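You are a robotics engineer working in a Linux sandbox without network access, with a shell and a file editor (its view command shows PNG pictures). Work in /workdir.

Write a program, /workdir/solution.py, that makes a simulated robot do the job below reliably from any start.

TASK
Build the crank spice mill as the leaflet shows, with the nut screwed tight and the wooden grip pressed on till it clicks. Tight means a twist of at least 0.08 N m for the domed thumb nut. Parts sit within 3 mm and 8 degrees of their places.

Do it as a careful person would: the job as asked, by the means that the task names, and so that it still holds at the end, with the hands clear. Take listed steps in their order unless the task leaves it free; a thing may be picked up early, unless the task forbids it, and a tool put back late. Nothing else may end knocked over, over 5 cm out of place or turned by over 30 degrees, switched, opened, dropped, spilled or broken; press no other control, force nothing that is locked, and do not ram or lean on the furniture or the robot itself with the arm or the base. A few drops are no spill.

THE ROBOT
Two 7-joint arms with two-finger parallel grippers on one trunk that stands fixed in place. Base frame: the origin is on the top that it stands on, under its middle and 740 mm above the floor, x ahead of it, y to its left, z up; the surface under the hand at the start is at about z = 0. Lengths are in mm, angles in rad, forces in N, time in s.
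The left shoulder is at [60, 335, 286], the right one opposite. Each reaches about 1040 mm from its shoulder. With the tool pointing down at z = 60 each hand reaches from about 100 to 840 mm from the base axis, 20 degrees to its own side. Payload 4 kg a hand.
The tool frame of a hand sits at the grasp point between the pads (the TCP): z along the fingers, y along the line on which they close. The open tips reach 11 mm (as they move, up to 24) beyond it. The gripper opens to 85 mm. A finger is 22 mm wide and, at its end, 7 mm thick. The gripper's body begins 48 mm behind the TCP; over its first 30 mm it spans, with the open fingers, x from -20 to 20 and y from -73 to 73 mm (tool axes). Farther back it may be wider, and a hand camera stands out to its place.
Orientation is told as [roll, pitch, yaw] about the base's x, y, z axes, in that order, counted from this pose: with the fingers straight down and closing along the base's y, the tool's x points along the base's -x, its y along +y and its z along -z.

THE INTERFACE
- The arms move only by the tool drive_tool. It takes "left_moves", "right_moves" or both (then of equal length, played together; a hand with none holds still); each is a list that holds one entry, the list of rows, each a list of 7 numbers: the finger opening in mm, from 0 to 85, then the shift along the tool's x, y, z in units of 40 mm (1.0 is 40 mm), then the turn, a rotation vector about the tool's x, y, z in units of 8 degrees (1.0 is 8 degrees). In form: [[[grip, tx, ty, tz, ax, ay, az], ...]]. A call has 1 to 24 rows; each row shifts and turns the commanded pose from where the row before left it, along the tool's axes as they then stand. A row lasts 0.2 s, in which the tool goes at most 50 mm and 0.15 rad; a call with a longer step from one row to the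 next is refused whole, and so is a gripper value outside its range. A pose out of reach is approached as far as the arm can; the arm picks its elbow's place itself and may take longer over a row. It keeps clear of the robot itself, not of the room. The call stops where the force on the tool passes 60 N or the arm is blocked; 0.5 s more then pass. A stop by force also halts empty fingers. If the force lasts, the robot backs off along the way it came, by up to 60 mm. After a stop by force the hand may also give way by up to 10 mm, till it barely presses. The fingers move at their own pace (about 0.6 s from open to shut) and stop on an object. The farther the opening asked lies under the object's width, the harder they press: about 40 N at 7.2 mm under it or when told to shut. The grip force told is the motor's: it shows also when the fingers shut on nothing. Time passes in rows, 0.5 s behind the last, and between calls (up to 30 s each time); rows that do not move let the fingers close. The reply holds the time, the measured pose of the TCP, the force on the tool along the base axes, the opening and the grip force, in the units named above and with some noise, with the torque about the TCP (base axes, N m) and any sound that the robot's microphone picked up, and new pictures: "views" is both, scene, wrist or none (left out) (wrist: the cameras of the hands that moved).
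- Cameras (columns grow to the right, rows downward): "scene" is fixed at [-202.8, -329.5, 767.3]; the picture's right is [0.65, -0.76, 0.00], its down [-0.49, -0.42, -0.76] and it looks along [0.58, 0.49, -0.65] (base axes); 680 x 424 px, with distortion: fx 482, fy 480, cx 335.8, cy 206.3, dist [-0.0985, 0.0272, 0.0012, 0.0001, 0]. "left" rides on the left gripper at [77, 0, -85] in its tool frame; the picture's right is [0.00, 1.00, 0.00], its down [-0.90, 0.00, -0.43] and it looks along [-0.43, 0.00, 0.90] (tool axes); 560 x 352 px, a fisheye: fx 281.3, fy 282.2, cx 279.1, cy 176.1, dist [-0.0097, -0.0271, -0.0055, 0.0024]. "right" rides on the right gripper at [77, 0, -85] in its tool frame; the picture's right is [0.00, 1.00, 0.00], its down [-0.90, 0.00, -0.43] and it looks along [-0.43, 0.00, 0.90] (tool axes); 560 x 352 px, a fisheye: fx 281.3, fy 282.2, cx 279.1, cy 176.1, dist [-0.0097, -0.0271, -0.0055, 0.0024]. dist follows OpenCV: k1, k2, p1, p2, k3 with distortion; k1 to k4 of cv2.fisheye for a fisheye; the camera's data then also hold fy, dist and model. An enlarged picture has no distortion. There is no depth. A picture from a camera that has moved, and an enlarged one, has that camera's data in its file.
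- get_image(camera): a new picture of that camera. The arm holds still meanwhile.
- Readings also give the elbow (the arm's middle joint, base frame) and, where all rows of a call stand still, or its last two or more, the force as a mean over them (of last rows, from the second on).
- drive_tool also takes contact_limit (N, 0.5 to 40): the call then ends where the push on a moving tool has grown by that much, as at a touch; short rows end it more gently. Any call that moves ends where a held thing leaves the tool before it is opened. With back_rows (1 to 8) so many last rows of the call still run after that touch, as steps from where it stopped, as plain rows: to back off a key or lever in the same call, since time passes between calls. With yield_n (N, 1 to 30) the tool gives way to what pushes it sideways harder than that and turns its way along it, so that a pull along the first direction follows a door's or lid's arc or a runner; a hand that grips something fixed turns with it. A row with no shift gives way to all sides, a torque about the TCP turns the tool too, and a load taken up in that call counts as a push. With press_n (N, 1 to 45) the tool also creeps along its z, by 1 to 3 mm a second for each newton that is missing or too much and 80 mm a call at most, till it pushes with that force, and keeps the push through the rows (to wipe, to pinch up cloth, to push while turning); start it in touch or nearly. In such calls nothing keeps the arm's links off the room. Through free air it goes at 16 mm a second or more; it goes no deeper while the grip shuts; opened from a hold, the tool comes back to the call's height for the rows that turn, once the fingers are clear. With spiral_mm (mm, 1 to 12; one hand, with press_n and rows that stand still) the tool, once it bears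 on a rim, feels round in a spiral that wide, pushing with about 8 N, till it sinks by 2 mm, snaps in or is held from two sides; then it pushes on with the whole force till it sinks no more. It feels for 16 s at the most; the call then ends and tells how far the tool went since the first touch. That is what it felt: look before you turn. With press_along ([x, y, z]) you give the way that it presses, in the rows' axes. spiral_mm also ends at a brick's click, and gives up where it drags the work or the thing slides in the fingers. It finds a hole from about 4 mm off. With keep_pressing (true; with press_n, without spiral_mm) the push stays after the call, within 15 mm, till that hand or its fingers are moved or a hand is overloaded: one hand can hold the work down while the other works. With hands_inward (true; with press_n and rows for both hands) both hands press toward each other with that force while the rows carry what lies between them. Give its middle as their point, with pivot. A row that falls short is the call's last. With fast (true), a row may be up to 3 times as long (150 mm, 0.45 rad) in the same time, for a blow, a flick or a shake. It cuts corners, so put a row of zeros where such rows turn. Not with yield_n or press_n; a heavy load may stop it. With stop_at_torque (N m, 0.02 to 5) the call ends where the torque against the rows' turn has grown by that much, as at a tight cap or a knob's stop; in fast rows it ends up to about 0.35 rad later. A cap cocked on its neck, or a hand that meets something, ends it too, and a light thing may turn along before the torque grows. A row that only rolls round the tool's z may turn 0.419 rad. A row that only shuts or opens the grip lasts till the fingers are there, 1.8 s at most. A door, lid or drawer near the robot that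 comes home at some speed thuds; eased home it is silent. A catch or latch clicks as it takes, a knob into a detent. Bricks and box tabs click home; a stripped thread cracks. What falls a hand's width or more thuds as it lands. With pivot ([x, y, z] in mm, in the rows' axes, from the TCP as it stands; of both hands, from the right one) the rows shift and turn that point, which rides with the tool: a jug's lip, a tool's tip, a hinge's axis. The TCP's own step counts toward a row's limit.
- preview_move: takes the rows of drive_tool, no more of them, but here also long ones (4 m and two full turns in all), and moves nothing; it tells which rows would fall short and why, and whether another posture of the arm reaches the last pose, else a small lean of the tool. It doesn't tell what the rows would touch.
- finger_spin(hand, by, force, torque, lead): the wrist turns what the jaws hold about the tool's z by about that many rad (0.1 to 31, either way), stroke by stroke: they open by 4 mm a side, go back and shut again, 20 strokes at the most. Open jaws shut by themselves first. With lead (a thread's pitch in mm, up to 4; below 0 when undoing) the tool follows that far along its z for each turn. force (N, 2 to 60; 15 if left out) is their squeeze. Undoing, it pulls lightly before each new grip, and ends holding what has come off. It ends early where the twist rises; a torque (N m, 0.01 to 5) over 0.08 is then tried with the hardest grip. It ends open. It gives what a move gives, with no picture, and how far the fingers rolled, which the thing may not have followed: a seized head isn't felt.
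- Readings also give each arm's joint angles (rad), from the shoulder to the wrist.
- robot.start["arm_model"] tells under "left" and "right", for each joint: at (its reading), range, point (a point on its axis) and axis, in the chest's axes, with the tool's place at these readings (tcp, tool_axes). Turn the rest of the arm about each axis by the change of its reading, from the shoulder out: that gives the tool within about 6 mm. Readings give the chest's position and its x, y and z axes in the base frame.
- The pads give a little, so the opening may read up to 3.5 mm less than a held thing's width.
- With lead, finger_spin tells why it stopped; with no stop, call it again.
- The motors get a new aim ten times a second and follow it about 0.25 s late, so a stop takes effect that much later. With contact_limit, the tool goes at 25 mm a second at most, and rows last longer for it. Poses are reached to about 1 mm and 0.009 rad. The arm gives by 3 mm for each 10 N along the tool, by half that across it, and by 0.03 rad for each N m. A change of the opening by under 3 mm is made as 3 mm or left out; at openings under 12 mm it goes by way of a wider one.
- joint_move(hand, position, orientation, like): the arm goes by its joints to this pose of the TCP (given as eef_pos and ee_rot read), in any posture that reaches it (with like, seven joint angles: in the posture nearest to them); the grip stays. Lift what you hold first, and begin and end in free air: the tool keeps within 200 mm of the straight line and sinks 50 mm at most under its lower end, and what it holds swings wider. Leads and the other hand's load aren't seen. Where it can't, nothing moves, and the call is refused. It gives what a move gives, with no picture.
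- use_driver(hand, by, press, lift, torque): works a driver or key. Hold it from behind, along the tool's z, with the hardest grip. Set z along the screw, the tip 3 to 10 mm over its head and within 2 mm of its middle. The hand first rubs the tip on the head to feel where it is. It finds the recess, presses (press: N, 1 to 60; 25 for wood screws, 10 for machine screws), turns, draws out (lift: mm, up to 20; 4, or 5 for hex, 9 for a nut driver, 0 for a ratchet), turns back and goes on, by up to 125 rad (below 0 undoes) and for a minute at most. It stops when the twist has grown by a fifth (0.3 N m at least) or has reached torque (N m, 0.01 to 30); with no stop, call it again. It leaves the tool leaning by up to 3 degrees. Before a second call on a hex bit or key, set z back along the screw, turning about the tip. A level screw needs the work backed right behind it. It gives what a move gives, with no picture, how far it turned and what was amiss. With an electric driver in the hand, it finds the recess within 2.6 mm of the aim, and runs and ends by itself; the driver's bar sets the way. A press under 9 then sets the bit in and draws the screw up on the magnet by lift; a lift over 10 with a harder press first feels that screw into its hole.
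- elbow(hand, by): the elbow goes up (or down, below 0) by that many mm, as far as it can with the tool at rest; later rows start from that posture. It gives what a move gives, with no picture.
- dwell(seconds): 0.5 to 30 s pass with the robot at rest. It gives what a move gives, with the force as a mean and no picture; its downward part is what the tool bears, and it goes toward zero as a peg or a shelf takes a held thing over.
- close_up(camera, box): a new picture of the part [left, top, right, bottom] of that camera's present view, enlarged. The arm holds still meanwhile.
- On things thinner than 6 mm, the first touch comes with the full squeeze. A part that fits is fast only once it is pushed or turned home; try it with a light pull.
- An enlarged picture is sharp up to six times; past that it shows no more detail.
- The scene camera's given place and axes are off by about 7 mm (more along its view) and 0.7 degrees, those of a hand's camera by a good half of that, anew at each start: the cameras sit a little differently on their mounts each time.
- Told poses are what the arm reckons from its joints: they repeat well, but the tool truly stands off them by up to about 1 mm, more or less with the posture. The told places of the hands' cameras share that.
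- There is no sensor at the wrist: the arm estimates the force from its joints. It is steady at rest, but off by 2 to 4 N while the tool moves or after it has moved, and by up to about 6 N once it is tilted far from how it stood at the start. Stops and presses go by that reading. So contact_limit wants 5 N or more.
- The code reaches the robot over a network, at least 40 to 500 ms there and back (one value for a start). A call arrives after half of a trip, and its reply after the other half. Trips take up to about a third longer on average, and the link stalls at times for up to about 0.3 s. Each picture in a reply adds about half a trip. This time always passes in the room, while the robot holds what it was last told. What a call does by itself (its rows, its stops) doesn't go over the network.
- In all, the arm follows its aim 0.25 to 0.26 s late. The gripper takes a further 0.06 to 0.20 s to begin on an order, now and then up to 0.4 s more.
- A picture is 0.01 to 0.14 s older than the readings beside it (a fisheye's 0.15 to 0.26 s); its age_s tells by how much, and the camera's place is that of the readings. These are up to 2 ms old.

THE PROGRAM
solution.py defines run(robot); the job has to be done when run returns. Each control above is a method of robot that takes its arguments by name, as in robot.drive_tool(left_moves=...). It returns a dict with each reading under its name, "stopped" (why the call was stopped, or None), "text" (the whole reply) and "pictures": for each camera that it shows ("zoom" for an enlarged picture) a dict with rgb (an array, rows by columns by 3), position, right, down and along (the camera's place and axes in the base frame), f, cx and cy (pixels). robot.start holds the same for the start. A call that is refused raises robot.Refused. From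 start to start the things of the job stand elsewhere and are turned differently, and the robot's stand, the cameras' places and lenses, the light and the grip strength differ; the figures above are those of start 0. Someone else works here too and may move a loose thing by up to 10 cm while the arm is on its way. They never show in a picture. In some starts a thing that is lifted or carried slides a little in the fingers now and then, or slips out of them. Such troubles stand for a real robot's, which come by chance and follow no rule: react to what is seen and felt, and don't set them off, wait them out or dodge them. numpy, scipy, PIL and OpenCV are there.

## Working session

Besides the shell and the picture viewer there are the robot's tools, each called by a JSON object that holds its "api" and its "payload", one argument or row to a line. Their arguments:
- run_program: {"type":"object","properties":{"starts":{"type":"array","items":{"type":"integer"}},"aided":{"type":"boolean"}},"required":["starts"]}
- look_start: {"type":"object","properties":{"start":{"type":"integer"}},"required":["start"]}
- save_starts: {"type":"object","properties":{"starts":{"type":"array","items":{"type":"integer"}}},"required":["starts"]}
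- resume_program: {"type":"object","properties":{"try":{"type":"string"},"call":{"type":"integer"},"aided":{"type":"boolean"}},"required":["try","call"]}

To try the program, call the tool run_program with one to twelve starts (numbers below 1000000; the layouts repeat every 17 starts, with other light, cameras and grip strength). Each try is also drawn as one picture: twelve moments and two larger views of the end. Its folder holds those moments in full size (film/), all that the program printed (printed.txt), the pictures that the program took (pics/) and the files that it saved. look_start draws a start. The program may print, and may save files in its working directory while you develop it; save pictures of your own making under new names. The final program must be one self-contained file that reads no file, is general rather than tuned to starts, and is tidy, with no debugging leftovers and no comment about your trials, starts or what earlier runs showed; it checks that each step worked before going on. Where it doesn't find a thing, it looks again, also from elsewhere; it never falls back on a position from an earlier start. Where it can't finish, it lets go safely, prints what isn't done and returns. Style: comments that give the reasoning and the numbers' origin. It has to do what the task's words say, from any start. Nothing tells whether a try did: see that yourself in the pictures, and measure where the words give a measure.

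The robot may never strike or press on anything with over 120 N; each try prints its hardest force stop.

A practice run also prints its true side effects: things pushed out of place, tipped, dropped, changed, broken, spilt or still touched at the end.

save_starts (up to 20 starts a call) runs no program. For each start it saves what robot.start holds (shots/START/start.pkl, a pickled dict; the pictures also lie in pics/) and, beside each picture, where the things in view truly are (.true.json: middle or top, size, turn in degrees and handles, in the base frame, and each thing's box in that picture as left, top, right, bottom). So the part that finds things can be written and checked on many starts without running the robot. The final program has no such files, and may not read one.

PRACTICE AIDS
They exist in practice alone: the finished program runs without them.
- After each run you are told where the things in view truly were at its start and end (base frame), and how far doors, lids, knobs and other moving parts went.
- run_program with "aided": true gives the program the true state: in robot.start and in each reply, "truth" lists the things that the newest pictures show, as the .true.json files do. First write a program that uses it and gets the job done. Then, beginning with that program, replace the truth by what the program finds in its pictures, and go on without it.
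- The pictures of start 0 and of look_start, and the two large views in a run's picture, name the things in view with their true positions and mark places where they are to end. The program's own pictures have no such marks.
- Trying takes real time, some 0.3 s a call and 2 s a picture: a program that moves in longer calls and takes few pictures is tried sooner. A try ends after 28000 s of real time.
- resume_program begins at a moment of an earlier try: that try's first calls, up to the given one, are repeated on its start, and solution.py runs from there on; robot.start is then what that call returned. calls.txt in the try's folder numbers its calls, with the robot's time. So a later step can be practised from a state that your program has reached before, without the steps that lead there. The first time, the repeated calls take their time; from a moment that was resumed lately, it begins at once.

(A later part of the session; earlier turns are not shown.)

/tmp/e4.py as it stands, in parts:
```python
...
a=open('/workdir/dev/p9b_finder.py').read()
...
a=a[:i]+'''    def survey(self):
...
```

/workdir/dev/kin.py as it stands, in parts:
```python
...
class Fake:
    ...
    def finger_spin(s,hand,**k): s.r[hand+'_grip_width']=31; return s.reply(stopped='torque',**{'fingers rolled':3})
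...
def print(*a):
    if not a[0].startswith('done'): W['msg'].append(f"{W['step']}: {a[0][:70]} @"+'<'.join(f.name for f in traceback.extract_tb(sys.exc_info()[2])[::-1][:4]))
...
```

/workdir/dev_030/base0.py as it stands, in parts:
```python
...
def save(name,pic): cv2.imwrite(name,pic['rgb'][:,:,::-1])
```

```bash
cd /workdir; cat dev/p9b_finder.py dev/p6_arm.py; cat dev/dbg.py
```

```text
# ======================================================================================
# Finding things
# ======================================================================================

# Looks at the body from which a hand camera's mount is worked out, as (roll, height, slant):
# rolling the hand shows a sideways offset, and two heights part it from a tilt.
MOUNT_LOOKS = ((0, 288, 0.3), (1.5, 288, 0.1), (1.5, 170, 0.35), (0, 170, 0.15),
               (-1.5, 170, 0.35), (-1.5, 288, 0.55))
# Spots that together show the bench, as x and the distance to either side of the body.
SURVEY_SPOTS = ((440, 230), (200, 120), (200, 330), (380, 400))
OUTER_SPOTS = ((60, 180), (40, 450), (520, 330), (200, 0))
SURVEY_HEIGHT = 335.0
LEDGES = (86.0, 140.0)  # the body's top and the cover, on which a falling thing may stay
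# Large and plain things are sought first, so that the small ones aren't found on them.
SEARCH_ORDER = (*FURNITURE, "drawer", "hopper", "cover", "spindle", "ring burr", "crank",
                "setting ring", "nut", "grip", "collar")
# The share of its edges from which a thing is worth a closer look, counts as seen where it
# is expected, and counts as found: close up, things give 0.43 and more, look-alikes 0.31.
GLIMPSED, SIGHTED, CERTAIN = 0.25, 0.3, 0.37
LINTEL = line_edge((-38, -50, 47.4), (38, -50, 47.4), 3.0)  # the top of the drawer's mouth


def fit_tip(frame, view, others=()):
    """The pose of an upright spindle by its tip, with the turn of its square."""
    found = max((fit(TIP, frame @ pose(about_z(yaw)), [view], SLIDE + SWIVEL, 2.0, others)
                 for yaw in (0, -np.pi / 6, np.pi / 6)), key=share_of)
    if found.share < SIGHTED:
        raise Trouble("the spindle's tip doesn't show where it should")
    return found


class Finder(Mover):
    """Finds the things and measures where they stand."""

    def __init__(self, robot):
        super().__init__(robot)
        self.built = []  # the parts that are on the mill

    def survey(self):
        """Find the body, calibrate both hand cameras on it, and chart the bench."""
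        for arm in self.rig.arms:
            arm.mount = NOMINAL_MOUNT
        self.places["body"] = self.first_sight()
        middle = self.places["body"][:3, 3]
        if not self.parks:
            # Till it is found, the leaflet is taken to stand as close behind the body as it can.
            self.places["leaflet"] = pose(about_z(-np.pi / 2), middle + [90, 0, 0])
            self.middle = middle[1]
            self.leave_start()
        close, wide = [], []
        for arm in self.rig.arms:
            for roll, height, slant in MOUNT_LOOKS:
                close.append(self.look(arm, middle + 43 * UP, 95, height,
                                       arm.easy_yaw(middle) + roll, slant))
                wide += [arm.snap()] * (height > 250)
            wide += [self.overlook(arm, spot) for spot in self.spots(arm, SURVEY_SPOTS)]
        for doubt in (9.0, 2.0):
            found = fit(SHAPES["body"], self.places["body"], close, SLIDE + SWIVEL, doubt,
                        calibrate=self.rig.arms)
            self.places["body"] = found.frame
        if np.sort(found.shares)[2] < SIGHTED:
            raise Trouble("the pictures of the body don't agree")
        chart = Chart(wide, (-50, self.middle - 440), (720, self.middle + 480))
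        shares = {}
        for name in SEARCH_ORDER:
            for sighting in self.bench.sightings(name, chart)[:1]:
                if sighting.share > GLIMPSED:
                    self.places[name], shares[name] = sighting.frame, sighting.share
        # No hand goes down to the bench before it is known where everything lies.
        for name in SEARCH_ORDER:
            if name != "leaflet" and shares.get(name, 0) < (GLIMPSED if name in TRAYS else CERTAIN):
                self.locate(name)

    def first_sight(self):
        """The body's rough place: where two pictures from uncalibrated cameras agree on it."""
        def pictures():
            yield View(self.rig.robot.get_image(camera="scene")["pictures"]["scene"])
            for roll, arm in itertools.product((0.0, 0.8, -0.8), self.rig.arms):
                if self.parks:
                    yield self.overlook(arm, self.places["body"][:3, 3], roll)
                    continue
                if roll:  # a step toward the robot shows more of the bench, and uncovers it
                    arm.go(shifted(arm.aim, [-50, 0, 0]), rest=2)
                yield arm.snap()

        seen = []
        for view in pictures():
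            for sighting in self.bench.sightings("body", Chart([view], (100, -450), (620, 550)))[:1]:
                if sighting.share > SIGHTED:
                    if any(gap(sighting.frame, other)[0] < 40 for other in seen):
                        return sighting.frame
                    seen.append(sighting.frame)
        raise Trouble("the mill's body is not to be seen")

    def leave_start(self):
        """Swing both arms out to either side of the work, as far as the wall allows."""
        for arm in self.rig.arms:
            self.draw_in(arm)
        for arm in self.rig.arms:
            aside = max(np.copysign(230, arm.shoulder[1]), self.middle - 480 - arm.shoulder[1])
            self.parks[arm] = arm.hanging(np.arcsin(min(aside, 230) / 330), 330, PARK_HEIGHT)
        for arm in self.rig.arms:
            arm.swing(self.parks[arm])

    def spots(self, arm, pattern):
        side = np.sign(arm.shoulder[1])
        return [np.array([x, self.middle + side * aside, 0]) for x, aside in pattern]

    def overlook(self, arm, spot, roll=0.0):
        """A wide picture of the bench round a spot."""
        self.face(arm, spot, 160, SURVEY_HEIGHT, arm.easy_yaw(spot) + roll, 0.2)
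        return arm.snap()

    def inspect(self, name, frame, arm=None, yaw=None):
        """Measure a thing in close pictures, steep and slanting. True if it is there."""
        shape = SHAPES[name]
        middle = carry(frame, shape.middle)
        patch = middle, shape.reach + 12, 140 + shape.reach
        arm = arm or self.viewer(*patch, None, 0.3)
        yaw = arm.easy_yaw(middle) if yaw is None else yaw
        looks = [(0, 0.15), (0, 0.5)]
        if name == "crank" or name in self.bench.upset:  # a free pose needs a third side
            looks.append((1.4, 0.45))
        views = [self.look(arm, *patch, yaw + roll, slant) for roll, slant in looks]
        if name in self.bench.upset and name != "crank":
            found = self.bench.measure_fallen(name, frame, views)
        else:
            found = self.bench.measure(name, readings(name, frame), views, 3.0)
        # Where most of a shape is hidden, the few edges that are left can fit anything.
        if (found.share < CERTAIN or min(found.shares) < 0.7 * SIGHTED
                or found.count < 40 * len(views) or not colours_fit(name, found.frame, views)):
            return False
        if name == "spindle" and tilt(found.frame) < ASKEW:
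            view = self.look(arm, carry(found.frame, 132 * UP), 22, 135, yaw, 0.5)
            found = fit_tip(found.frame, view)
        self.note(name, found.frame)
        return True

    def note(self, name, frame):
        """Record a thing's pose; what has been built onto the body goes along with it."""
        if name == "body":  # its sides look alike, so take the turn nearest to the last one
            old = self.places["body"]
            change = heading(frame[:3, 0]) - heading(old[:3, 0])
            frame = frame @ pose(about_z(wrap(change, np.pi / 2) - change))
            for part in self.built:
                self.places[part] = frame @ inverse(old) @ self.places[part]
        self.places[name] = frame

    def seek(self, name, near=None):
        """Look for a thing round a place, then over the whole bench and also lying over."""
        if name != "body":
            self.places.pop(name, None)
        spots = [spot for pattern in (SURVEY_SPOTS, OUTER_SPOTS) for arm in self.rig.arms
                 for spot in self.spots(arm, pattern)] + [self.places["body"][:3, 3]]
        if near is not None:
            spots = [near * [1, 1, 0], *sorted(spots, key=lambda spot: np.hypot(*(spot - near)[:2]))]
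        for spot in spots:
            try:
                if self.seek_round(name, spot):
                    return
            except Trouble as trouble:
                print(f"looking for the {name}: {trouble}")
                self.recover()
            if name not in ("body", *FURNITURE):
                self.bench.upset.add(name)
        raise Trouble(f"the {name} is not to be found")

    def seek_round(self, name, spot):
        arm = self.viewer(spot, 160, SURVEY_HEIGHT, None, 0.2)
        views = [self.overlook(arm, spot, roll) for roll in (-0.8, 0.8)]
        known = [carry(frame, SHAPES[other].cloud) for other, frame in self.places.items()
                 if other not in (name, *TRAYS)] + self.pillars()
        charts = [Chart(views, spot[:2] - 230, spot[:2] + 230, 0.0, known)]
        mill = self.places["body"][:2, 3]
        if name in self.bench.upset and np.hypot(*(spot[:2] - mill)) < 150:
            charts += [Chart(views, mill - 80, mill + 80, floor, known)
                       for floor in LEDGES[:1 + ("cover" in self.built)]]
        sightings = [each for chart in charts for each in self.bench.sightings(name, chart)[:2]]
        return any(sighting.share > GLIMPSED and self.inspect(name, sighting.frame)
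                   for sighting in sorted(sightings, key=share_of, reverse=True))

    def locate(self, name, arm=None, yaw=None):
        """Bring a thing's place up to date; it may have been moved."""
        if name not in self.places:
            self.seek(name)
        elif not self.inspect(name, self.places[name], arm, yaw):
            print(f"the {name} is not where it was")
            self.seek(name, self.places[name][:3, 3])

    def shows_mouth(self, frame):
        """Whether the side of the body that is -y in this frame has the drawer's mouth."""
        middle = carry(frame, [0, -50, 30])
        view = self.look(None, middle, 60, 190, heading(frame[:3, 1]), 0.7)
        edges = Edges(view, carry(frame, LINTEL[:, :3]), LINTEL[:, 3:] @ frame[:3, :3].T, 4.0)
        # The mouth's top edge is borne out along 0.9 of its length; the wood's figure on a
        # plain side is less straight, and gives 0.4 at the most.
        return max(np.mean(edges.match(np.full(len(LINTEL), offset), 0.4)[1])
                   for offset in np.arange(-2, 2.1, 0.25)) > 0.62

# ======================================================================================
# Arms
# ======================================================================================

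ROW_MM, ROW_RAD = 40.0, np.radians(8)  # the units of a row of drive_tool
MOST_ROWS = 24
UPPER_ARM, FOREARM, HAND = 421.0, 314.0, 310.0  # between the joints' points in arm_model
NOMINAL_MOUNT = pose(np.array([[0, -0.9024, -0.431], [1, 0, 0], [0, -0.431, 0.9024]]),
                     [77, 0, -85])
WIDE_OPEN = 85.0
OUT_OF_REACH = "out of reach"  # the words of a reply in which a row fell short


class Rig:
    """The robot with its latest readings."""

    def __init__(self, robot):
        self.robot = robot
        self.reading = robot.start
        self.left, self.right = Arm(self, "left"), Arm(self, "right")
        self.arms = (self.left, self.right)
        self.snapped = False  # whether the microphone has heard a snap since this was cleared

    def call(self, control, **arguments):
        try:
            self.reading = getattr(self.robot, control)(**arguments)
        except self.robot.Refused as refusal:
            raise Trouble(f"{control} was refused: {refusal}") from refusal
        self.snapped |= any(line.startswith("heard") and ("snap" in line or "click" in line)
                            for line in self.reading["text"].splitlines())
        return self.reading

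    def other(self, arm):
        return self.right if arm is self.left else self.left


class Arm:
    """One arm, its gripper and its camera."""

    def __init__(self, rig, side):
        self.rig, self.side = rig, side
        model = rig.robot.start["arm_model"][side]
        self.shoulder = np.add(rig.reading["chest position"], [*model["point"][0][:2], 0])
        # The left arm's turning joints count the other way round.
        self.mirror = np.where(np.arange(7) % 2, 1.0, np.sign(model["axis"][0][2]))
        self.mount = NOMINAL_MOUNT  # the camera in the tool's frame
        self.aim = self.pose  # rows count from the commanded pose, so it is kept track of
        self.opening = min(WIDE_OPEN, self.width)
        self.load = None  # what it holds
        self.needed = False  # whether it has to stay where it is

    def read(self, name):
        return np.array(self.rig.reading[f"{self.side}_{name}"], float)

    @property
    def pose(self):
        axes = Rotation.from_euler("xyz", self.read("ee_rot")).as_matrix() @ FINGERS_DOWN
        return pose(axes, self.read("eef_pos"))

    @property
    def width(self):
        return float(self.read("grip_width"))

    # ---------------------------------------------------------------- reach

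    def posture(self, tool):
        """The joint angles for a tool pose with the elbow straight up, as the right arm
        counts them, and the distance from shoulder to wrist. The last angle, the roll, is 0
        with the camera on the side away from the shoulder."""
        fingers = tool[:3, 2]
        span = tool[:3, 3] - HAND * fingers - self.shoulder
        stretch = np.linalg.norm(span)
        at_wrist, at_shoulder = (
            np.arccos(np.clip((stretch ** 2 + a ** 2 - b ** 2) / (2 * stretch * a), -1, 1))
            for a, b in ((FOREARM, UPPER_ARM), (UPPER_ARM, FOREARM)))
        sideways = level(heading(span) + np.pi / 2)
        forearm = turn(sideways * at_wrist) @ unit(span)
        hinge = unit(np.cross(forearm, fingers))
        # A wrist that is nearly straight bends back sooner than the forearm turns right round.
        if hinge @ sideways < -0.6 * min(1.0, angle_between(forearm, fingers)):
            hinge = -hinge
        return np.array([heading(span), angle_between(UP, span) - at_shoulder, 0.0,
                         at_wrist + at_shoulder, angle_about(-forearm, sideways, hinge),
                         angle_about(hinge, forearm, fingers),
                         angle_about(-fingers, -hinge, tool[:3, 1])]), stretch

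    def strain(self, tool):
        """0 well inside the joints' ranges, 1 or more at their ends. The elbow's range gives
        stretches of 244 to 735 mm; the wrist bends by 2.04 and rolls by 3.05 rad. An upper arm
        that leans back or swings behind its shoulder may meet the scene camera, or come forward
        again turned over; and the arms meet when one is 110 mm from the other's shoulder."""
        joints, stretch = self.posture(tool)
        ends = carry(tool, [0 * UP, -HAND * UP]) - self.shoulder * [1, -1, 1]
< truncated lines 294-341 >
...k / count)
                change = inverse(here) @ there
                numbers = [self.opening, *change[:3, 3] / ROW_MM,
                           *turn_vector(change[:3, :3]) / ROW_RAD]
                rows.append(([float(number) for number in numbers], there))
                here = there
        return rows

    def drive(self, *goals, step=35.0, turn_step=0.13, rest=0, **options):
        """Go through the goals; `rest` rows more let the arm come to a stand. Returns why
        the move was stopped, or None."""
        rows = self.rows_to(list(goals) + [goals[-1]] * rest, step, turn_step)
        for first in range(0, len(rows), MOST_ROWS):
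            part = rows[first:first + MOST_ROWS]
            moves = {f"{self.side}_moves": [[row for row, _ in part]]}
            reply = self.rig.call("drive_tool", **moves, **options)
            stopped = reply["stopped"] or (OUT_OF_REACH if OUT_OF_REACH in reply["text"] else None)
            self.aim = part[-1][1]
            if stopped:
                self.aim = self.pose
                return stopped
        return None

    def go(self, *goals, **options):
        """A move through free air, which has to arrive."""
        self.arrived(goals[-1], self.drive(*goals, **options))

    def arrived(self, goal, stopped):
        for _ in range(2):
            distance, angle = gap(self.pose, goal)
            if distance < 13 and angle < 0.06 and stopped in (None, OUT_OF_REACH):
                return
            stopped = stopped or self.drive(goal, rest=3)  # it may only be lagging
        self.aim = self.pose
        raise Trouble(f"the {self.side} hand fell {distance:.0f} mm and {angle:.2f} rad short"
                      f" ({stopped or 'no reason given'})")

    def settle(self, goal, within=0.25, tries=5):
        """The joints stick by up to 1 mm; the readings show that, so aim off against it."""
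        for _ in range(tries):
            distance, angle = gap(self.pose, goal)
            if distance < within and angle < 0.006:
                return
            here = self.pose
            axes = blend(pose(), pose(goal[:3, :3] @ here[:3, :3].T), 0.7)[:3, :3]
            self.drive(pose(axes @ self.aim[:3, :3],
                            self.aim[:3, 3] + 0.7 * (goal[:3, 3] - here[:3, 3])), rest=1)

    def swing(self, goal):
        """Go by the joints, and arrive with the elbow straight up."""
        like = self.posture(goal)[0] * self.mirror
        angles = Rotation.from_matrix(goal[:3, :3] @ FINGERS_DOWN).as_euler("xyz")
        stopped = self.rig.call("joint_move", hand=self.side, position=goal[:3, 3].tolist(),
                                orientation=angles.tolist(), like=like.tolist())["stopped"]
        self.aim = goal
        self.arrived(goal, stopped)

    def turned_over(self):
        """Whether the shoulder or the wrist is in another posture than the reckoned one."""
        strays = self.read("joint angles") * self.mirror - self.posture(self.pose)[0]
        return max(abs(strays[0]), abs(strays[4])) > np.pi / 2

    def hanging(self, bearing, radius, height):
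        """The pose with the fingers down and the wrist unrolled, told from the shoulder."""
        return pose(downward(bearing + np.pi),
                    self.shoulder * [1, 1, 0] + radius * level(bearing) + height * UP)

    def raise_elbow(self):
        """The reach is reckoned for an elbow straight up, but it drifts aside in long moves."""
        joints = self.read("joint angles")
        if abs(joints[2] * np.sin(joints[1])) > 0.25:
            self.rig.call("elbow", hand=self.side, by=300)

    def jaws(self, opening):
        self.opening = float(np.clip(opening, 0, WIDE_OPEN))
        self.drive(self.aim)

    # ---------------------------------------------------------------- looks

    def snap(self):
        return View(self.rig.robot.get_image(camera=self.side)["pictures"][self.side], self)

    def zoom(self, points):
        """An enlarged picture of the patch that holds these points."""
        whole = View(self.rig.robot.start["pictures"][self.side], self)
        pixels = whole.project(points)
        low, high = pixels.min(axis=0), pixels.max(axis=0)
        half = max(np.max(high - low) / 2, 32)  # a smaller patch would show no more detail
        corners = np.clip((low + high) / 2 + [[-half], [half]], 0, whole.size)
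        if np.min(corners[1] - corners[0]) < 24:
            return self.snap()
        box = np.round(corners).astype(int).ravel().tolist()
        return View(self.rig.robot.close_up(camera=self.side, box=box)["pictures"]["zoom"], self)

    def looking_at(self, point, height, yaw, slant, lean):
        """The tool pose from which the camera sees a point from that height above it, along a
        line that is `slant` off the vertical."""
        axes = downward(yaw, lean)
        eye = point + height * (UP - np.tan(slant) * level(yaw))
        return pose(axes, eye - axes @ self.mount[:3, 3])

    def easy_yaw(self, point):
        """The yaw at which the wrist is in the middle of its roll over a point."""
        return heading(self.shoulder - point)



# ---- development hooks (not part of the final file)
import pickle, traceback, time as _time, base64
np.set_printoptions(suppress=True, precision=2, linewidth=200)
RESUME = None
#RESUME#
_S = dict(calls=0, views=[], fits={}, tag='', b=None, t0=_time.time())
_NAMES = {id(s): n for n, s in SHAPES.items()} | {id(TIP): 'TIP', id(CRANK_END): 'CRANK_END'}
def desc(F): return f"{np.round(F[:3,3],1)}{np.round(np.degrees(Rotation.from_matrix(F[:3,:3]).as_euler('xyz')),1)}"
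_print = print; _LOG = open('log.txt', 'w')
def log(*a): _print(f"[{_S['calls']} v{len(_S['views'])} {_S['b'].rig.reading['time']:.0f}s]", *a, file=_LOG, flush=True)
def print(*a):
    log(*a)
    if a[0].startswith(('trouble', 'looking for')): _rec(_S['b'])
    if not a[0].startswith('done'): _print(a[0][:110])
def hook(cls, name, after=None, before=None):
    old = getattr(cls, name)
    def new(self, *a, **k):
        tag = _S['tag']; _S['tag'] = name
        if before: before(self, *a, **k)
        try: r = old(self, *a, **k)
        finally: _S['tag'] = tag
        if after: after(r, self, *a, **k)
        return r
    setattr(cls, name, new)
_call = Rig.call
def call(self, control, **k):
    r = _call(self, control, **k)
    if 'heard' in r['text']: log('HEARD', [l for l in r['text'].splitlines() if 'heard' in l])
    if r['stopped'] and 'changed by as much' not in r['stopped']: log('STOP', control, r['stopped'][:200])
    if control == 'finger_spin': a = getattr(self, k['hand']); log('spin', r['fingers rolled'], desc(a.pose), a.width, r[k['hand'] + '_wrist_torque'])
    return r
Rig.call = call
_vinit = View.__init__
def vinit(self, picture, arm=None):
    _vinit(self, picture, arm); self.call = _S['calls']; self.tag = _S['tag']
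View.__init__ = vinit
def _keep(v):
    v.no = len(_S['views'])
    _S['views'].append(dict(tag=v.tag, call=v.call, png=cv2.imencode('.png', v.rgb, [cv2.IMWRITE_PNG_COMPRESSION, 1])[1].tobytes(), focal=v.focal, centre=v.centre, lens=v.lens, dist=v.dist, told=v.told,
                            side=v.arm.side if v.arm else None, tool=v.tool, opening=v.opening, mount=v.arm.mount.copy() if v.arm else None, places=dict(_S['b'].places)))
    return v
for _n in ('snap', 'zoom'):
    def _mk(old): return lambda self, *a: (lambda v: v if hasattr(v, 'no') else _keep(v))(old(self, *a))
    setattr(Arm, _n, _mk(getattr(Arm, _n)))
_fit = fit
def fit(shape, frame, views, free, doubt=2.0, others=(), *a, **k):
    f = _fit(shape, frame, views, free, doubt, others, *a, **k); _S['last'] = f
    for v in views:
        if hasattr(v, 'no') and v.lens is None and f.share >= _S['fits'].get(v.no, dict(share=-1))['share']:
            _S['fits'][v.no] = dict(share=f.share, shares=f.shares, name=_NAMES.get(id(shape)), start=frame, frame=f.frame, others=[(_NAMES.get(id(s)), p) for s, p in others])
    return f
def best(): f = _S['fits'].get(len(_S['views']) - 1); return f"{np.round(f['shares'],2)} {desc(f['frame'])}" if f else ''
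_LONG = {'body': 'mill body', 'drawer': 'grounds drawer', 'spindle': 'burr spindle', 'hopper': 'brass hopper', 'cover': 'hopper cover', 'collar': 'spacer collar', 'crank': 'crank arm', 'nut': 'domed thumb nut', 'grip': 'crank grip'}
def T(name, F=None):
    t = _S.get('truth', {}).get(_LONG.get(name, name))
    if not t: return ''
    F = _S['b'].places.get(name) if F is None else F
    return f" TRUE d{np.round(np.array(t['centre']) - carry(F, SHAPES[name].middle), 1)} yaw {t['yaw']:.0f} tilt {t['tilt']}" if F is not None else f" TRUE {t['centre']}"
def J(a): return np.round(a.read('joint angles') * a.mirror, 1)
hook(Finder, 'survey', lambda r, s: [log('  ', n, desc(F)) for n, F in s.places.items()] + [log('mount', a.side, desc(inverse(NOMINAL_MOUNT) @ a.mount)) for a in s.rig.arms])
hook(Finder, 'inspect', lambda r, s, name, frame, *a: log('inspect', _S['views'][-1]['side'], name, r, best(), T(name, _S['fits'].get(len(_S['views']) - 1, dict(frame=frame))['frame'])))
hook(Finder, 'overlook'); hook(Finder, 'seek', before=lambda s, n, near=None: log('seek', n))
hook(Finder, 'shows_mouth', lambda r, s, f: log('mouth', r, desc(f)))
hook(Builder, 'choose_site', lambda r, s: log('site', desc(r[0]), r[1]))
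hook(Handler, 'grasp', lambda r, s, name, arm, g, o: log('held', name, 'w', arm.width, best(), 'J', J(arm), T(name, arm.load.frame)), lambda s, name, arm, g, o: log('grasp', name, arm.side, 'cost', round(g.cost, 2), desc(s.places[name] @ g.tool), 'open', o, 'strain', round(arm.strain(s.places[name] @ g.tool), 2)))
def _pre(s): _S['hold'] = s.hold
hook(Load, 'check', lambda r, s: log('check', s.name, np.round(_S['fits'][len(_S['views']) - 1]['share'], 2), 'SLID ' + desc(inverse(s.taken) @ s.hold) if s.hold is not s.taken else '', T(s.name, s.frame)), _pre)
hook(Handler, 'lower', lambda r, s, arm, *a, **k: log('lower', r, desc(arm.load.frame), 'F', arm.read('force')))
hook(Handler, 'release', before=lambda s, arm: log('release', arm.load.name, desc(arm.load.frame), 'J', J(arm)))
hook(Builder, 'sight_entry', lambda r, s, *a: log('entry', best(), T('crank' if a[0].load.name == 'grip' else 'spindle' if 'spindle' in s.built and a[0].load.name != 'hopper' else 'body')))
hook(Builder, 'sight_body'); hook(Builder, 'sight_crank', lambda r, s, *a, **k: log('crank', best(), T('crank'), T('nut'), T('grip')))
hook(Builder, 'sight_drawer', lambda r, s: log('drawer', r, best(), T('drawer')))
hook(Arm, 'jaws', lambda r, s, o: o == 0 and _S['tag'] == 'press_grip_on' and log('pliers', s.width, s.read('force'), desc(s.pose)))
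hook(Builder, 'press_grip_on')
def _rec(s):
    log('   at', ' < '.join(f'{f.name}' for f in traceback.extract_tb(__import__('sys').exc_info()[2])[::-1] if f.name != 'new'), [(a.side, desc(a.pose), a.width) for a in s.rig.arms])
    for a in s.rig.arms:
        if a.load: log('   load', a.load.name, desc(a.load.frame), T(a.load.name, a.load.frame))
hook(Bench, 'landing', lambda r, s, n, f: log('landing', n, desc(r), T(n, r)))
hook(Arm, 'swing', lambda r, s, g: log('swung', s.side, J(s)))
def _arr(s, goal, stopped):
    d, a = gap(s.pose, goal)
    if stopped or d > 8 or a > .06: log('SHORT', s.side, J(s), 'model', np.round(s.posture(s.pose)[0], 1), 'goal', desc(goal), np.round(s.posture(goal)[0], 1), ' | '.join(l for l in s.rig.reading['text'].splitlines() if not l.startswith(('left_', 'right_', 'chest')))[:500])
hook(Arm, 'arrived', before=_arr)
def _snap(s, step):
    k = _S['step'] = _S.get('step', -1) + 1
    log('STEP', k, f"real {_time.time() - _S['t0']:.0f}s")
    if not any(a.load for a in s.rig.arms):
        pickle.dump(dict(step=k, call=_S['calls'], places=s.places, built=s.built, site=getattr(s, 'site', None), middle=s.middle, arms={a.side: dict(mount=a.mount, aim=a.aim, opening=a.opening, park=s.parks.get(a)) for a in s.rig.arms}), open(f'state{k}.pkl', 'wb'))
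hook(Builder, 'attempt', before=_snap)
DROPS = 0
#DROPS#
_go = Arm.go
def go(self, *goals, **k):
    load = self.load
    if load and load.name in _S['drops'] and any(f.name in ('put_on', 'enter_drawer') for f in traceback.extract_stack()[-5:]) and traceback.extract_stack()[-2].name == 'cross':
        rows = self.rows_to(list(goals), 35., .13); rng = _S['rng']
        if len(rows) > 4:
            _S['drops'].remove(load.name); n = int(rng.integers(2, min(len(rows), 24) + 1)); rows = rows[:n]
            for row, _ in rows[-2:]: row[0] = min(85., load.width + 14)
            self.rig.call('drive_tool', **{self.side + '_moves': [[r for r, _ in rows]]}); self.aim = rows[-1][1]; self.jaws(0)
            log('DROPPED', load.name, desc(load.frame), T(load.name, load.frame))
            raise Trouble('dropped on purpose')
    return _go(self, *goals, **k)
Arm.go = go
_round = Finder.seek_round
def seek_round(self, name, spot):
    _S['rounds'] = _S.get('rounds', 0) + 1
    if DROPS and _S['rounds'] > 5: raise KeyboardInterrupt
    log('round', name, spot, T(name)); r = _round(self, name, spot)
    if r: _S['rounds'] = 0
    return r
Finder.seek_round = seek_round
_init = Builder.__init__
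def init(self, robot):
    if RESUME:
        robot.start['arm_model'] = {s: dict(point=[[60, 335 * k, 0]], axis=[[0, 0, -k]]) for s, k in (('left', 1), ('right', -1))}
        robot.start['pictures'] = {s: robot.get_image(camera=s)['pictures'][s] for s in ('left', 'right')}
    _init(self, robot); _S['b'] = self
    _S['rng'] = np.random.default_rng(int(robot.start['pictures']['left']['rgb'].sum()))
    _S['drops'] = list(DROPS) if isinstance(DROPS, list) else list(_S['rng'].permutation(['drawer', *SEATS])[:DROPS])
    if DROPS: log('drops', _S['drops'])
    if RESUME:
        st = pickle.loads(base64.b64decode(RESUME)); _S['calls'] = st['call'] + 2; _S['skip'] = st['step']
        self.places.update(st['places']); self.built = st['built']; self.site = st['site']; self.middle = st['middle']
        for a in self.rig.arms:
            d = st['arms'][a.side]; a.mount, a.aim, a.opening = d['mount'], d['aim'], d['opening']; self.parks[a] = d['park']
        old = self.attempt
        def attempt(step):
            if _S['skip'] > 0: _S['skip'] -= 1; _S['step'] = _S.get('step', -1) + 1; return True
            return old(step)
        self.attempt = attempt
Builder.__init__ = init
class Proxy:
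    def __init__(s, r): s.r = r; s.start = r.start; s.Refused = r.Refused
    def __getattr__(s, n):
        def f(**k):
            _S['calls'] += 1; r = getattr(s.r, n)(**k)
            if r.get('truth'): _S['truth'] = {t['name']: t for t in (r['truth']['things'] if isinstance(r['truth'], dict) else r['truth'])}
            return r
        return f
_run = run
def run(robot):
    try: _run(Proxy(robot))
    except KeyboardInterrupt: _print('gave up seeking')
    except Exception: traceback.print_exc(file=__import__('sys').stdout)
    finally: pickle.dump(_S['views'], open('D.pkl', 'wb')); pickle.dump(_S['fits'], open('F.pkl', 'wb'))
```

```bash
cd /workdir; ls runs | tail -12; d=$(ls -d runs/031_start72*); grep -n -E "STEP|crank|lower|spin |entry" $d/log.txt | sed -n 1,200p | cut -c1-200 | awk '/STEP 9/{p=1} p' | head -40; sed -n 570,592p $d/calls.txt | cut -c1-220
```

```text
030_start59
030_start60
030_start62
030_start65
031_start68
031_start72
031_start73
031_start74
031_start75
031_start77
031_start78
031_start80
327:[500 v118 981s] STEP 9 real 1316s
328:[507 v121 995s] inspect right crank True [0.73 0.64 0.63] [ 433.7 -143.6    4.5][ 0.8 -0.3  0.1]  TRUE d[ 0.9 -0.3 -0.7] yaw 0 tilt 0
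329:[507 v121 995s] grasp crank right cost 0.2 [ 433.6 -143.9   29.1][-179.2   -0.3    0.1] open 32.8 strain 0.0
330:[519 v123 1014s] held crank w 18.2 [0.72] [ 433.4 -144.2    4.2][-0.1 -0.2  0. ] J [ 0.5  0.7  0.   2.  -0.1  0.5 -0.4]  TRUE d[ 1.2  0.1 -0.4] yaw 0 tilt 0
331:[523 v124 1023s] check crank 0.69   TRUE d[ 0.4 -0.5 -0.3] yaw 96 tilt 1
332:[524 v125 1023s] entry [0.8] [403.3  72.6  51. ][ 0.   0.  61.3]  TRUE d[0.7 0.4 0.7] yaw -30 tilt 0
333:[531 v125 1034s] lower False [403.2  72.7 190.3][ 0.3  0.2 61.5] F [ 0.3 -0.6 -2.3]
334:[537 v125 1044s] lower False [403.9  72.8 178. ][ 0.1 -0.1 61.5] F [1.3 1.3 3.6]
335:[543 v125 1052s] release crank [403.6  71.6 179.2][ 0.1 -0.1 95.8] J [ 0.7  0.6 -0.3  1.3  0.2  1.2  0.7]
336:[545 v125 1055s] done: put the crank on
337:[545 v125 1055s] STEP 10 real 1432s
338:[549 v127 1064s] crank [0.58 0.65] [403.1  72.4 179.8][ 0.9  7.2 94.8]  TRUE d[0.  0.1 0.1] yaw 95 tilt 7  TRUE d[-0.3 -0.3  0. ] yaw -90 tilt 0  TRUE d[ 0.  -0.8  0.5] yaw 6 tilt 0
343:[567 v133 1096s] entry [0.77] [402.7  72.5  51. ][ 0.   0.  95.9]  TRUE d[ 0.3 -0.5  0.7] yaw 5 tilt 0
344:[574 v133 1107s] lower False [402.2  72.9 191.6][  0.    0.3 135.3] F [0.5 0.5 2.5]
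345:[584 v133 1177s] STOP finger_spin the grip shut on nothing
346:[584 v133 1177s] spin 4.189 [401.1  73.4 213.7][179.7  -0.5  10.3] 0.0 [-0.12, 0.11, 0.18]
347:[590 v133 1184s] STOP finger_spin the jaws are shut, and hold nothing
348:[590 v133 1184s] spin 0.0 [402.7  72.1 213.5][-179.9   -0.1   10.3] 0.0 [-0.31, 0.12, 0.12]
349:[596 v133 1192s] STOP finger_spin the jaws are shut, and hold nothing
350:[596 v133 1192s] spin 0.0 [402.9  71.8 213.1][-179.9   -0.1   10.3] 0.0 [-0.28, 0.08, 0.02]
351:[600 v133 1197s] STOP finger_spin the jaws are shut, and hold nothing
352:[600 v133 1197s] spin 0.0 [403.7  72.4 213.1][-179.9   -0.1   10.3] 0.0 [-0.04, 0.1, -0.01]
353:[601 v133 1199s] STOP finger_spin the jaws are shut, and hold nothing
354:[601 v133 1199s] spin 0.0 [403.7  72.4 213.1][-179.9   -0.1   10.3] 0.0 [-0.03, 0.09, 0.02]
355:[602 v133 1201s] STOP finger_spin the jaws are shut, and hold nothing
356:[602 v133 1201s] spin 0.0 [403.7  72.4 213.1][-179.9   -0.1   10.3] 0.0 [-0.03, 0.1, 0.0]
357:[603 v133 1203s] STOP finger_spin the jaws are shut, and hold nothing
358:[603 v133 1203s] spin 0.0 [403.7  72.4 213.1][-179.9   -0.1   10.3] 0.0 [-0.04, 0.11, 0.0]
359:[604 v133 1206s] STOP finger_spin the jaws are shut, and hold nothing
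360:[604 v133 1206s] spin 0.0 [403.7  72.4 213.1][-179.9   -0.1   10.3] 0.0 [-0.03, 0.12, 0.0]
361:[605 v133 1208s] STOP finger_spin the jaws are shut, and hold nothing
362:[605 v133 1208s] spin 0.0 [403.7  72.4 213.1][-179.9   -0.1   10.3] 0.0 [-0.03, 0.11, 0.01]
363:[606 v133 1210s] STOP finger_spin the jaws are shut, and hold nothing
364:[606 v133 1210s] spin 0.0 [403.7  72.4 213.1][-179.9   -0.1   10.3] 0.0 [-0.03, 0.1, -0.01]
365:[607 v133 1212s] STOP finger_spin the jaws are shut, and hold nothing
366:[607 v133 1212s] spin 0.0 [403.7  72.4 213.1][-179.9   -0.1   10.3] 0.0 [-0.02, 0.11, -0.01]
367:[608 v133 1214s] STOP finger_spin the jaws are shut, and hold nothing
368:[608 v133 1214s] spin 0.0 [403.7  72.4 213.1][-179.9   -0.1   10.3] 0.0 [-0.02, 0.12, -0.01]
369:[609 v133 1216s] STOP finger_spin the jaws are shut, and hold nothing
370:[609 v133 1216s] spin 0.0 [403.7  72.4 213.1][-179.9   -0.1   10.3] 0.0 [-0.04, 0.11, 0.0]
570 1100.7 s drive_tool
571 1101.7 s drive_tool
572 1102.8 s drive_tool
573 1103.8 s drive_tool
574 1106.9 s drive_tool
575 1111.0 s drive_tool
576 1114.5 s drive_tool
577 1116.7 s drive_tool
578 1117.8 s drive_tool
579 1118.8 s drive_tool
580 1119.9 s drive_tool
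581 1120.9 s drive_tool
582 1122.0 s drive_tool
583 1123.2 s drive_tool
584 1176.8 s finger_spin
585 1177.9 s drive_tool
586 1178.9 s drive_tool
587 1180.0 s drive_tool
588 1181.0 s drive_tool
589 1182.1 s drive_tool
590 1184.2 s finger_spin
591 1185.3 s drive_tool
592 1186.3 s drive_tool
```

```bash
cd /workdir; d=$(ls -d runs/031_start72*); ls $d $d/film; grep -v "^trouble" $d/printed.txt | tail -30 | cut -c1-250; grep -n "spin " runs/031_start77/log.txt runs/031_start78/log.txt runs/030_start5[24]/log.txt| cut -c1-200 | head -50
```

```text
runs/031_start72:
D.pkl
F.pkl
calls.txt
film
film.png
log.txt
pics
printed.txt
solution.py
state0.pkl
state1.pkl
state10.pkl
state11.pkl
state12.pkl
state13.pkl
state14.pkl
state15.pkl
state2.pkl
state3.pkl
state4.pkl
state5.pkl
state6.pkl
state7.pkl
state8.pkl
state9.pkl

runs/031_start72/film:
00_0s.png
01_34s.png
02_85s.png
03_146s.png
04_207s.png
05_330s.png
06_464s.png
07_721s.png
08_859s.png
09_1004s.png
10_1240s.png
11_1448s.png
the drawer is not where it was
the hopper is not where it was
not done: screw the nut tight; press the grip on; point the crank
runs/031_start77/log.txt:303:[578 v130 1257s] spin 12.008 [404.9 -92.3 216.4][-178.9    0.4 -117.1] 36.0 [-0.15, -0.01, -0.05]
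runs/031_start77/log.txt:304:[582 v130 1320s] spin 12.008 [403.7 -92.3 215.6][-179.6   -0.2  -85. ] 36.0 [-0.25, -0.19, -0.12]
runs/031_start77/log.txt:305:[585 v130 1383s] spin 12.008 [403.9 -93.5 213.3][-179.8   -0.1  -52.2] 36.0 [0.01, -0.12, 0.06]
runs/031_start77/log.txt:306:[586 v130 1400s] STOP finger_spin the twist at the wrist rose to the torque asked for
runs/031_start77/log.txt:307:[586 v130 1400s] spin 1.78 [403.1 -92.5 213.1][ 179.9   -0.1 -126.3] 36.4 [0.13, -0.08, -0.02]
runs/031_start77/log.txt:308:[588 v130 1413s] STOP finger_spin the twist at the wrist rose to the torque asked for
runs/031_start77/log.txt:309:[588 v130 1413s] spin 0.157 [403.6 -92.8 213. ][-179.7   -0.2 -141.7] 36.0 [0.1, -0.17, 0.04]
runs/031_start78/log.txt:238:[622 v136 1316s] spin 12.008 [ 399.7 -136.8  217.8][-179.3    0.2 -117.5] 36.7 [0.05, 0.06, 0.04]
runs/031_start78/log.txt:239:[624 v136 1376s] spin 12.008 [ 399.3 -137.   217.3][-179.7    0.   -84.6] 36.4 [-0.14, 0.03, 0.04]
runs/031_start78/log.txt:240:[628 v136 1440s] spin 12.008 [ 399.2 -137.4  217.4][-179.6    0.3  -52.3] 35.6 [-0.27, 0.14, -0.03]
runs/031_start78/log.txt:241:[631 v136 1459s] STOP finger_spin the twist at the wrist rose to the torque asked for
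runs/031_start78/log.txt:242:[631 v136 1459s] spin 1.99 [ 400.3 -137.1  217. ][-179.4   -0.1 -132.8] 36.1 [-0.15, 0.07, 0.08]
runs/031_start78/log.txt:243:[634 v136 1473s] STOP finger_spin the twist at the wrist rose to the torque asked for
runs/031_start78/log.txt:244:[634 v136 1473s] spin 0.297 [ 400.1 -137.6  217.1][-179.8   -0.1 -154.5] 35.6 [0.0, 0.19, 0.13]
runs/030_start52/log.txt:124:[496 v107 982s] spin 12.008 [403.5 -99.3 216.5][ 179.9    0.6 -117.6] 36.4 [0.27, -0.08, 0.21]
runs/030_start52/log.txt:125:[500 v107 1045s] spin 12.008 [ 403.4 -100.4  214.4][-179.9    0.4  -85. ] 35.5 [-0.01, -0.12, 0.19]
runs/030_start52/log.txt:126:[502 v107 1106s] spin 12.008 [ 403.3 -100.2  212.7][179.6   0.1 -52.6] 35.5 [0.08, -0.17, 0.01]
runs/030_start52/log.txt:127:[507 v107 1128s] STOP finger_spin the twist at the wrist rose to the torque asked for
runs/030_start52/log.txt:128:[507 v107 1128s] spin 1.763 [403.5 -99.8 212.1][ 179.6   -0.2 -128.1] 36.0 [-0.02, -0.11, 0.12]
runs/030_start52/log.txt:129:[510 v107 1142s] STOP finger_spin the twist at the wrist rose to the torque asked for
runs/030_start52/log.txt:130:[510 v107 1142s] spin 0.297 [ 403.8 -100.5  212.3][-179.8    0.1 -149.1] 36.4 [0.13, 0.3, 0.12]
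runs/030_start54/log.txt:130:[497 v109 1013s] spin 12.008 [ 400.3 -129.8  215.7][ 179.9    0.1 -117.2] 35.9 [-0.24, 0.13, 0.11]
runs/030_start54/log.txt:131:[499 v109 1074s] spin 12.008 [ 400.8 -128.4  214.8][-180.     0.3  -84.7] 35.6 [-0.21, 0.15, -0.15]
runs/030_start54/log.txt:132:[505 v109 1139s] spin 12.008 [ 400.6 -129.3  213.2][-179.2    0.3  -52.4] 35.6 [-0.05, 0.12, 0.02]
runs/030_start54/log.txt:133:[511 v109 1161s] STOP finger_spin the twist at the wrist rose to the torque asked for
runs/030_start54/log.txt:134:[511 v109 1161s] spin 1.99 [ 399.7 -128.4  213. ][-179.9   -0.1 -126. ] 35.6 [0.04, 0.01, -0.02]
runs/030_start54/log.txt:135:[517 v109 1179s] STOP finger_spin the twist at the wrist rose to the torque asked for
runs/030_start54/log.txt:136:[517 v109 1179s] spin 0.157 [ 401.5 -129.1  212.3][-180.     0.1 -146.5] 36.4 [-0.4, 0.19, 0.05]
```

View /workdir/runs/031_start72/film/10_1240s.png

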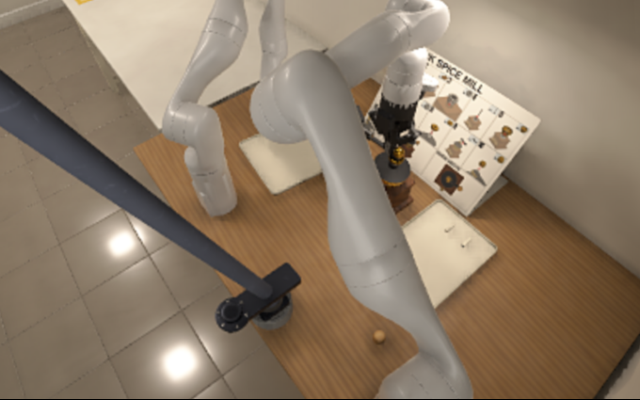

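```bash
cd /workdir; d=runs/031_start72; grep -v -E "finger_spin the jaws|spin 0.0" $d/log.txt | sed -n '338,380p' | cut -c1-260
```

```text
[549 v127 1064s] crank [0.58 0.65] [403.1  72.4 179.8][ 0.9  7.2 94.8]  TRUE d[0.  0.1 0.1] yaw 95 tilt 7  TRUE d[-0.3 -0.3  0. ] yaw -90 tilt 0  TRUE d[ 0.  -0.8  0.5] yaw 6 tilt 0
[554 v129 1077s] inspect right nut True [0.51 0.61] [ 400.3 -192.7    4. ][0. 0. 0.]  TRUE d[ 0.7 -0.3  0. ] yaw -90 tilt 0
[554 v129 1077s] grasp nut right cost 0.0 [ 400.3 -192.7   29.5][180.   0. -90.] open 38.3 strain 0.0
[562 v131 1087s] held nut w 24.1 [0.67] [ 400.  -192.4    3.9][1.2 0.4 0. ] J [ 0.6  0.6  0.3  2.1 -0.4  0.4 -1.5]  TRUE d[ 0.9 -0.2 -0. ] yaw -90 tilt 0
[566 v132 1096s] check nut 0.7   TRUE d[0.5 0.2 0.6] yaw 45 tilt 0
[567 v133 1096s] entry [0.77] [402.7  72.5  51. ][ 0.   0.  95.9]  TRUE d[ 0.3 -0.5  0.7] yaw 5 tilt 0
[574 v133 1107s] lower False [402.2  72.9 191.6][  0.    0.3 135.3] F [0.5 0.5 2.5]
[584 v133 1177s] STOP finger_spin the grip shut on nothing
[584 v133 1177s] spin 4.189 [401.1  73.4 213.7][179.7  -0.5  10.3] 0.0 [-0.12, 0.11, 0.18]
[667 v133 1339s] trouble: the nut turns without getting tight
[667 v133 1339s]    at screw_nut_on < attempt [('left', '[389.8 221.4 176.4][-13.1  90.  -98.3]', 39.9), ('right', '[403.6  71.8 248. ][-179.9   -0.1   10.3]', 34.6)]
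[678 v137 1366s] trouble: the crank doesn't show on the spindle
[678 v137 1366s]    at sight_crank < screw_nut_on < attempt [('left', '[296.2 559.  245.3][180.    0.1  44.4]', 39.9), ('right', '[398.7 123.6 281.5][-179.8  -17.3   90.1]', 85.1)]
[686 v141 1390s] trouble: the crank doesn't show on the spindle
[686 v141 1390s]    at sight_crank < screw_nut_on < attempt [('left', '[296.2 558.9 245.3][180.    0.1  44.4]', 39.9), ('right', '[399.1 123.8 281.7][-179.9  -17.3   89.9]', 85.1)]
[694 v145 1414s] trouble: the crank doesn't show on the spindle
[694 v145 1414s]    at sight_crank < screw_nut_on < attempt [('left', '[296.2 559.  245.3][180.    0.1  44.4]', 39.9), ('right', '[398.6 124.  281.8][180.  -17.2  89.9]', 85.1)]
[702 v149 1438s] trouble: the crank doesn't show on the spindle
[702 v149 1438s]    at sight_crank < screw_nut_on < attempt [('left', '[296.2 559.  245.3][180.    0.1  44.4]', 39.9), ('right', '[398.7 123.7 281.5][179.9 -17.2  90.1]', 85.1)]
[702 v149 1438s] STEP 11 real 2453s
[702 v149 1438s] STEP 12 real 2453s
[702 v149 1438s] STEP 13 real 2453s
[702 v149 1438s] STEP 14 real 2453s
[702 v149 1438s] STEP 15 real 2453s
[704 v149 1448s] not done: screw the nut tight; press the grip on; point the crank
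```

```bash
cd /workdir; cat > solution.py <<'E'
import numpy as np
from PIL import Image
def run(robot):
    def show(tag, r=None):
        p = robot.get_image(camera='left')
        q = robot.get_image(camera='scene')
        t = {}
        for x in (p, q):
            tr = x.get('truth'); tr = tr['things'] if isinstance(tr, dict) else tr
            t.update({a['name']: a for a in tr})
        Image.fromarray(p['pictures']['left']['rgb']).save(f'L{tag}.png')
        Image.fromarray(robot.get_image(camera='right')['pictures']['right']['rgb']).save(f'R{tag}.png')
        print(tag, p['time'], 'R', p['right_eef_pos'], p['right_ee_rot'], p['right_grip_width'], p['right_force'], 'L', p['left_eef_pos'], p['left_grip_width'], p['left_force'])
        for n in ('mill body', 'domed thumb nut', 'crank arm', 'burr spindle'):
            if n in t: print('   ', n, t[n]['centre'], t[n]['yaw'], t[n]['tilt'])
    show(0)
    r = robot.finger_spin(hand='right', by=12.0, force=15, torque=0.15, lead=0.8)
    print(r['text'][:1500])
    show(1)
E
```

```text
(no output)
```

{"api": "resume_program", "payload": {
  "try": "031_start72",
  "call": 583,
  "aided": true
}}

```text
start 72: the program crashed; ended at 1124 s after 3 calls; force stops 0; side effects: sm nut is still touched; picture: runs/032_start72/film.png
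truly, at the start (base frame, mm): mill body middle [319.0, 72.0, 43.0], turned 83.0 degrees; grounds drawer middle [258.0, 306.0, 24.0], turned -96.0 degrees; ring burr middle [225.0, 426.0, 19.0], turned 105.0 degrees; burr spindle middle [436.0, 286.0, 78.0], turned -96.0 degrees; brass hopper middle [378.0, 393.0, 29.0], turned -96.0 degrees; hopper cover middle [289.0, -94.0, 17.0], turned 61.0 degrees; spacer collar middle [401.0, -80.0, 10.0], turned -90.0 degrees; setting ring middle [401.0, -135.0, 9.0], turned -90.0 degrees; crank arm middle [473.0, -144.0, 16.0], turned 0.0 degrees; domed thumb nut middle [401.0, -193.0, 14.0], turned -90.0 degrees; crank grip middle [141.0, -203.0, 17.0], turned 6.0 degrees; burr tray middle [342.0, 347.0, 8.0], turned -96.0 degrees; crank tray middle [376.0, -135.0, 7.0], turned -90.0 degrees; leaflet middle [636.0, 90.0, 133.0], turned -90.0 degrees
truly, at the end (base frame, mm): mill body middle [404.0, 72.0, 43.0], turned -90.0 degrees; grounds drawer middle [384.0, 72.0, 32.0], turned -90.0 degrees; brass hopper middle [404.0, 72.0, 111.0], turned -109.0 degrees; hopper cover middle [403.0, 73.0, 143.0], turned 136.0 degrees; spacer collar middle [402.0, 73.0, 162.0], turned 30.0 degrees; setting ring middle [403.0, 73.0, 173.0], turned -13.0 degrees; crank arm middle [400.0, 113.0, 186.0], turned 94.0 degrees; domed thumb nut middle [403.0, 73.0, 202.0], turned 45.0 degrees; crank grip middle [141.0, -203.0, 17.0], turned 6.0 degrees; leaflet middle [636.0, 90.0, 133.0], turned -90.0 degrees; burr tray middle [342.0, 347.0, 8.0], turned -96.0 degrees; crank tray middle [376.0, -135.0, 7.0], turned -90.0 degrees
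Traceback (most recent call last):
  File "solution.py", line 16, in run
    show(0)
    ~~~~^^^
  File "solution.py", line 13, in show
    print(tag, p['time'], 'R', p['right_eef_pos'], p['right_ee_rot'], p['right_grip_width'], p['right_force'], 'L', p['left_eef_pos'], p['left_grip_width'], p['left_force'])
               ~^^^^^^^^
KeyError: 'time'
```

```bash
cd /workdir; cat > solution.py <<'E'
import numpy as np
from PIL import Image
def run(robot):
    def show(tag, r):
        p = robot.get_image(camera='left')
        q = robot.get_image(camera='scene')
        t = {}
        for x in (p, q):
            tr = x.get('truth') or []; tr = tr['things'] if isinstance(tr, dict) else tr
            t.update({a['name']: a for a in tr})
        Image.fromarray(p['pictures']['left']['rgb']).save(f'L{tag}.png')
        Image.fromarray(robot.get_image(camera='right')['pictures']['right']['rgb']).save(f'R{tag}.png')
        print(tag, [(k, r.get(k)) for k in ('time', 'right_eef_pos', 'right_ee_rot', 'right_grip_width', 'right_force', 'left_eef_pos', 'left_grip_width', 'left_force')])
        for n in ('mill body', 'domed thumb nut', 'crank arm', 'burr spindle'):
            if n in t: print('   ', n, t[n]['centre'], t[n]['yaw'], t[n]['tilt'])
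    show(0, robot.start)
    r = robot.finger_spin(hand='right', by=12.0, force=15, torque=0.15, lead=0.8)
    print(r['text'][:700])
    show(1, r)
E
```

```text
(no output)
```

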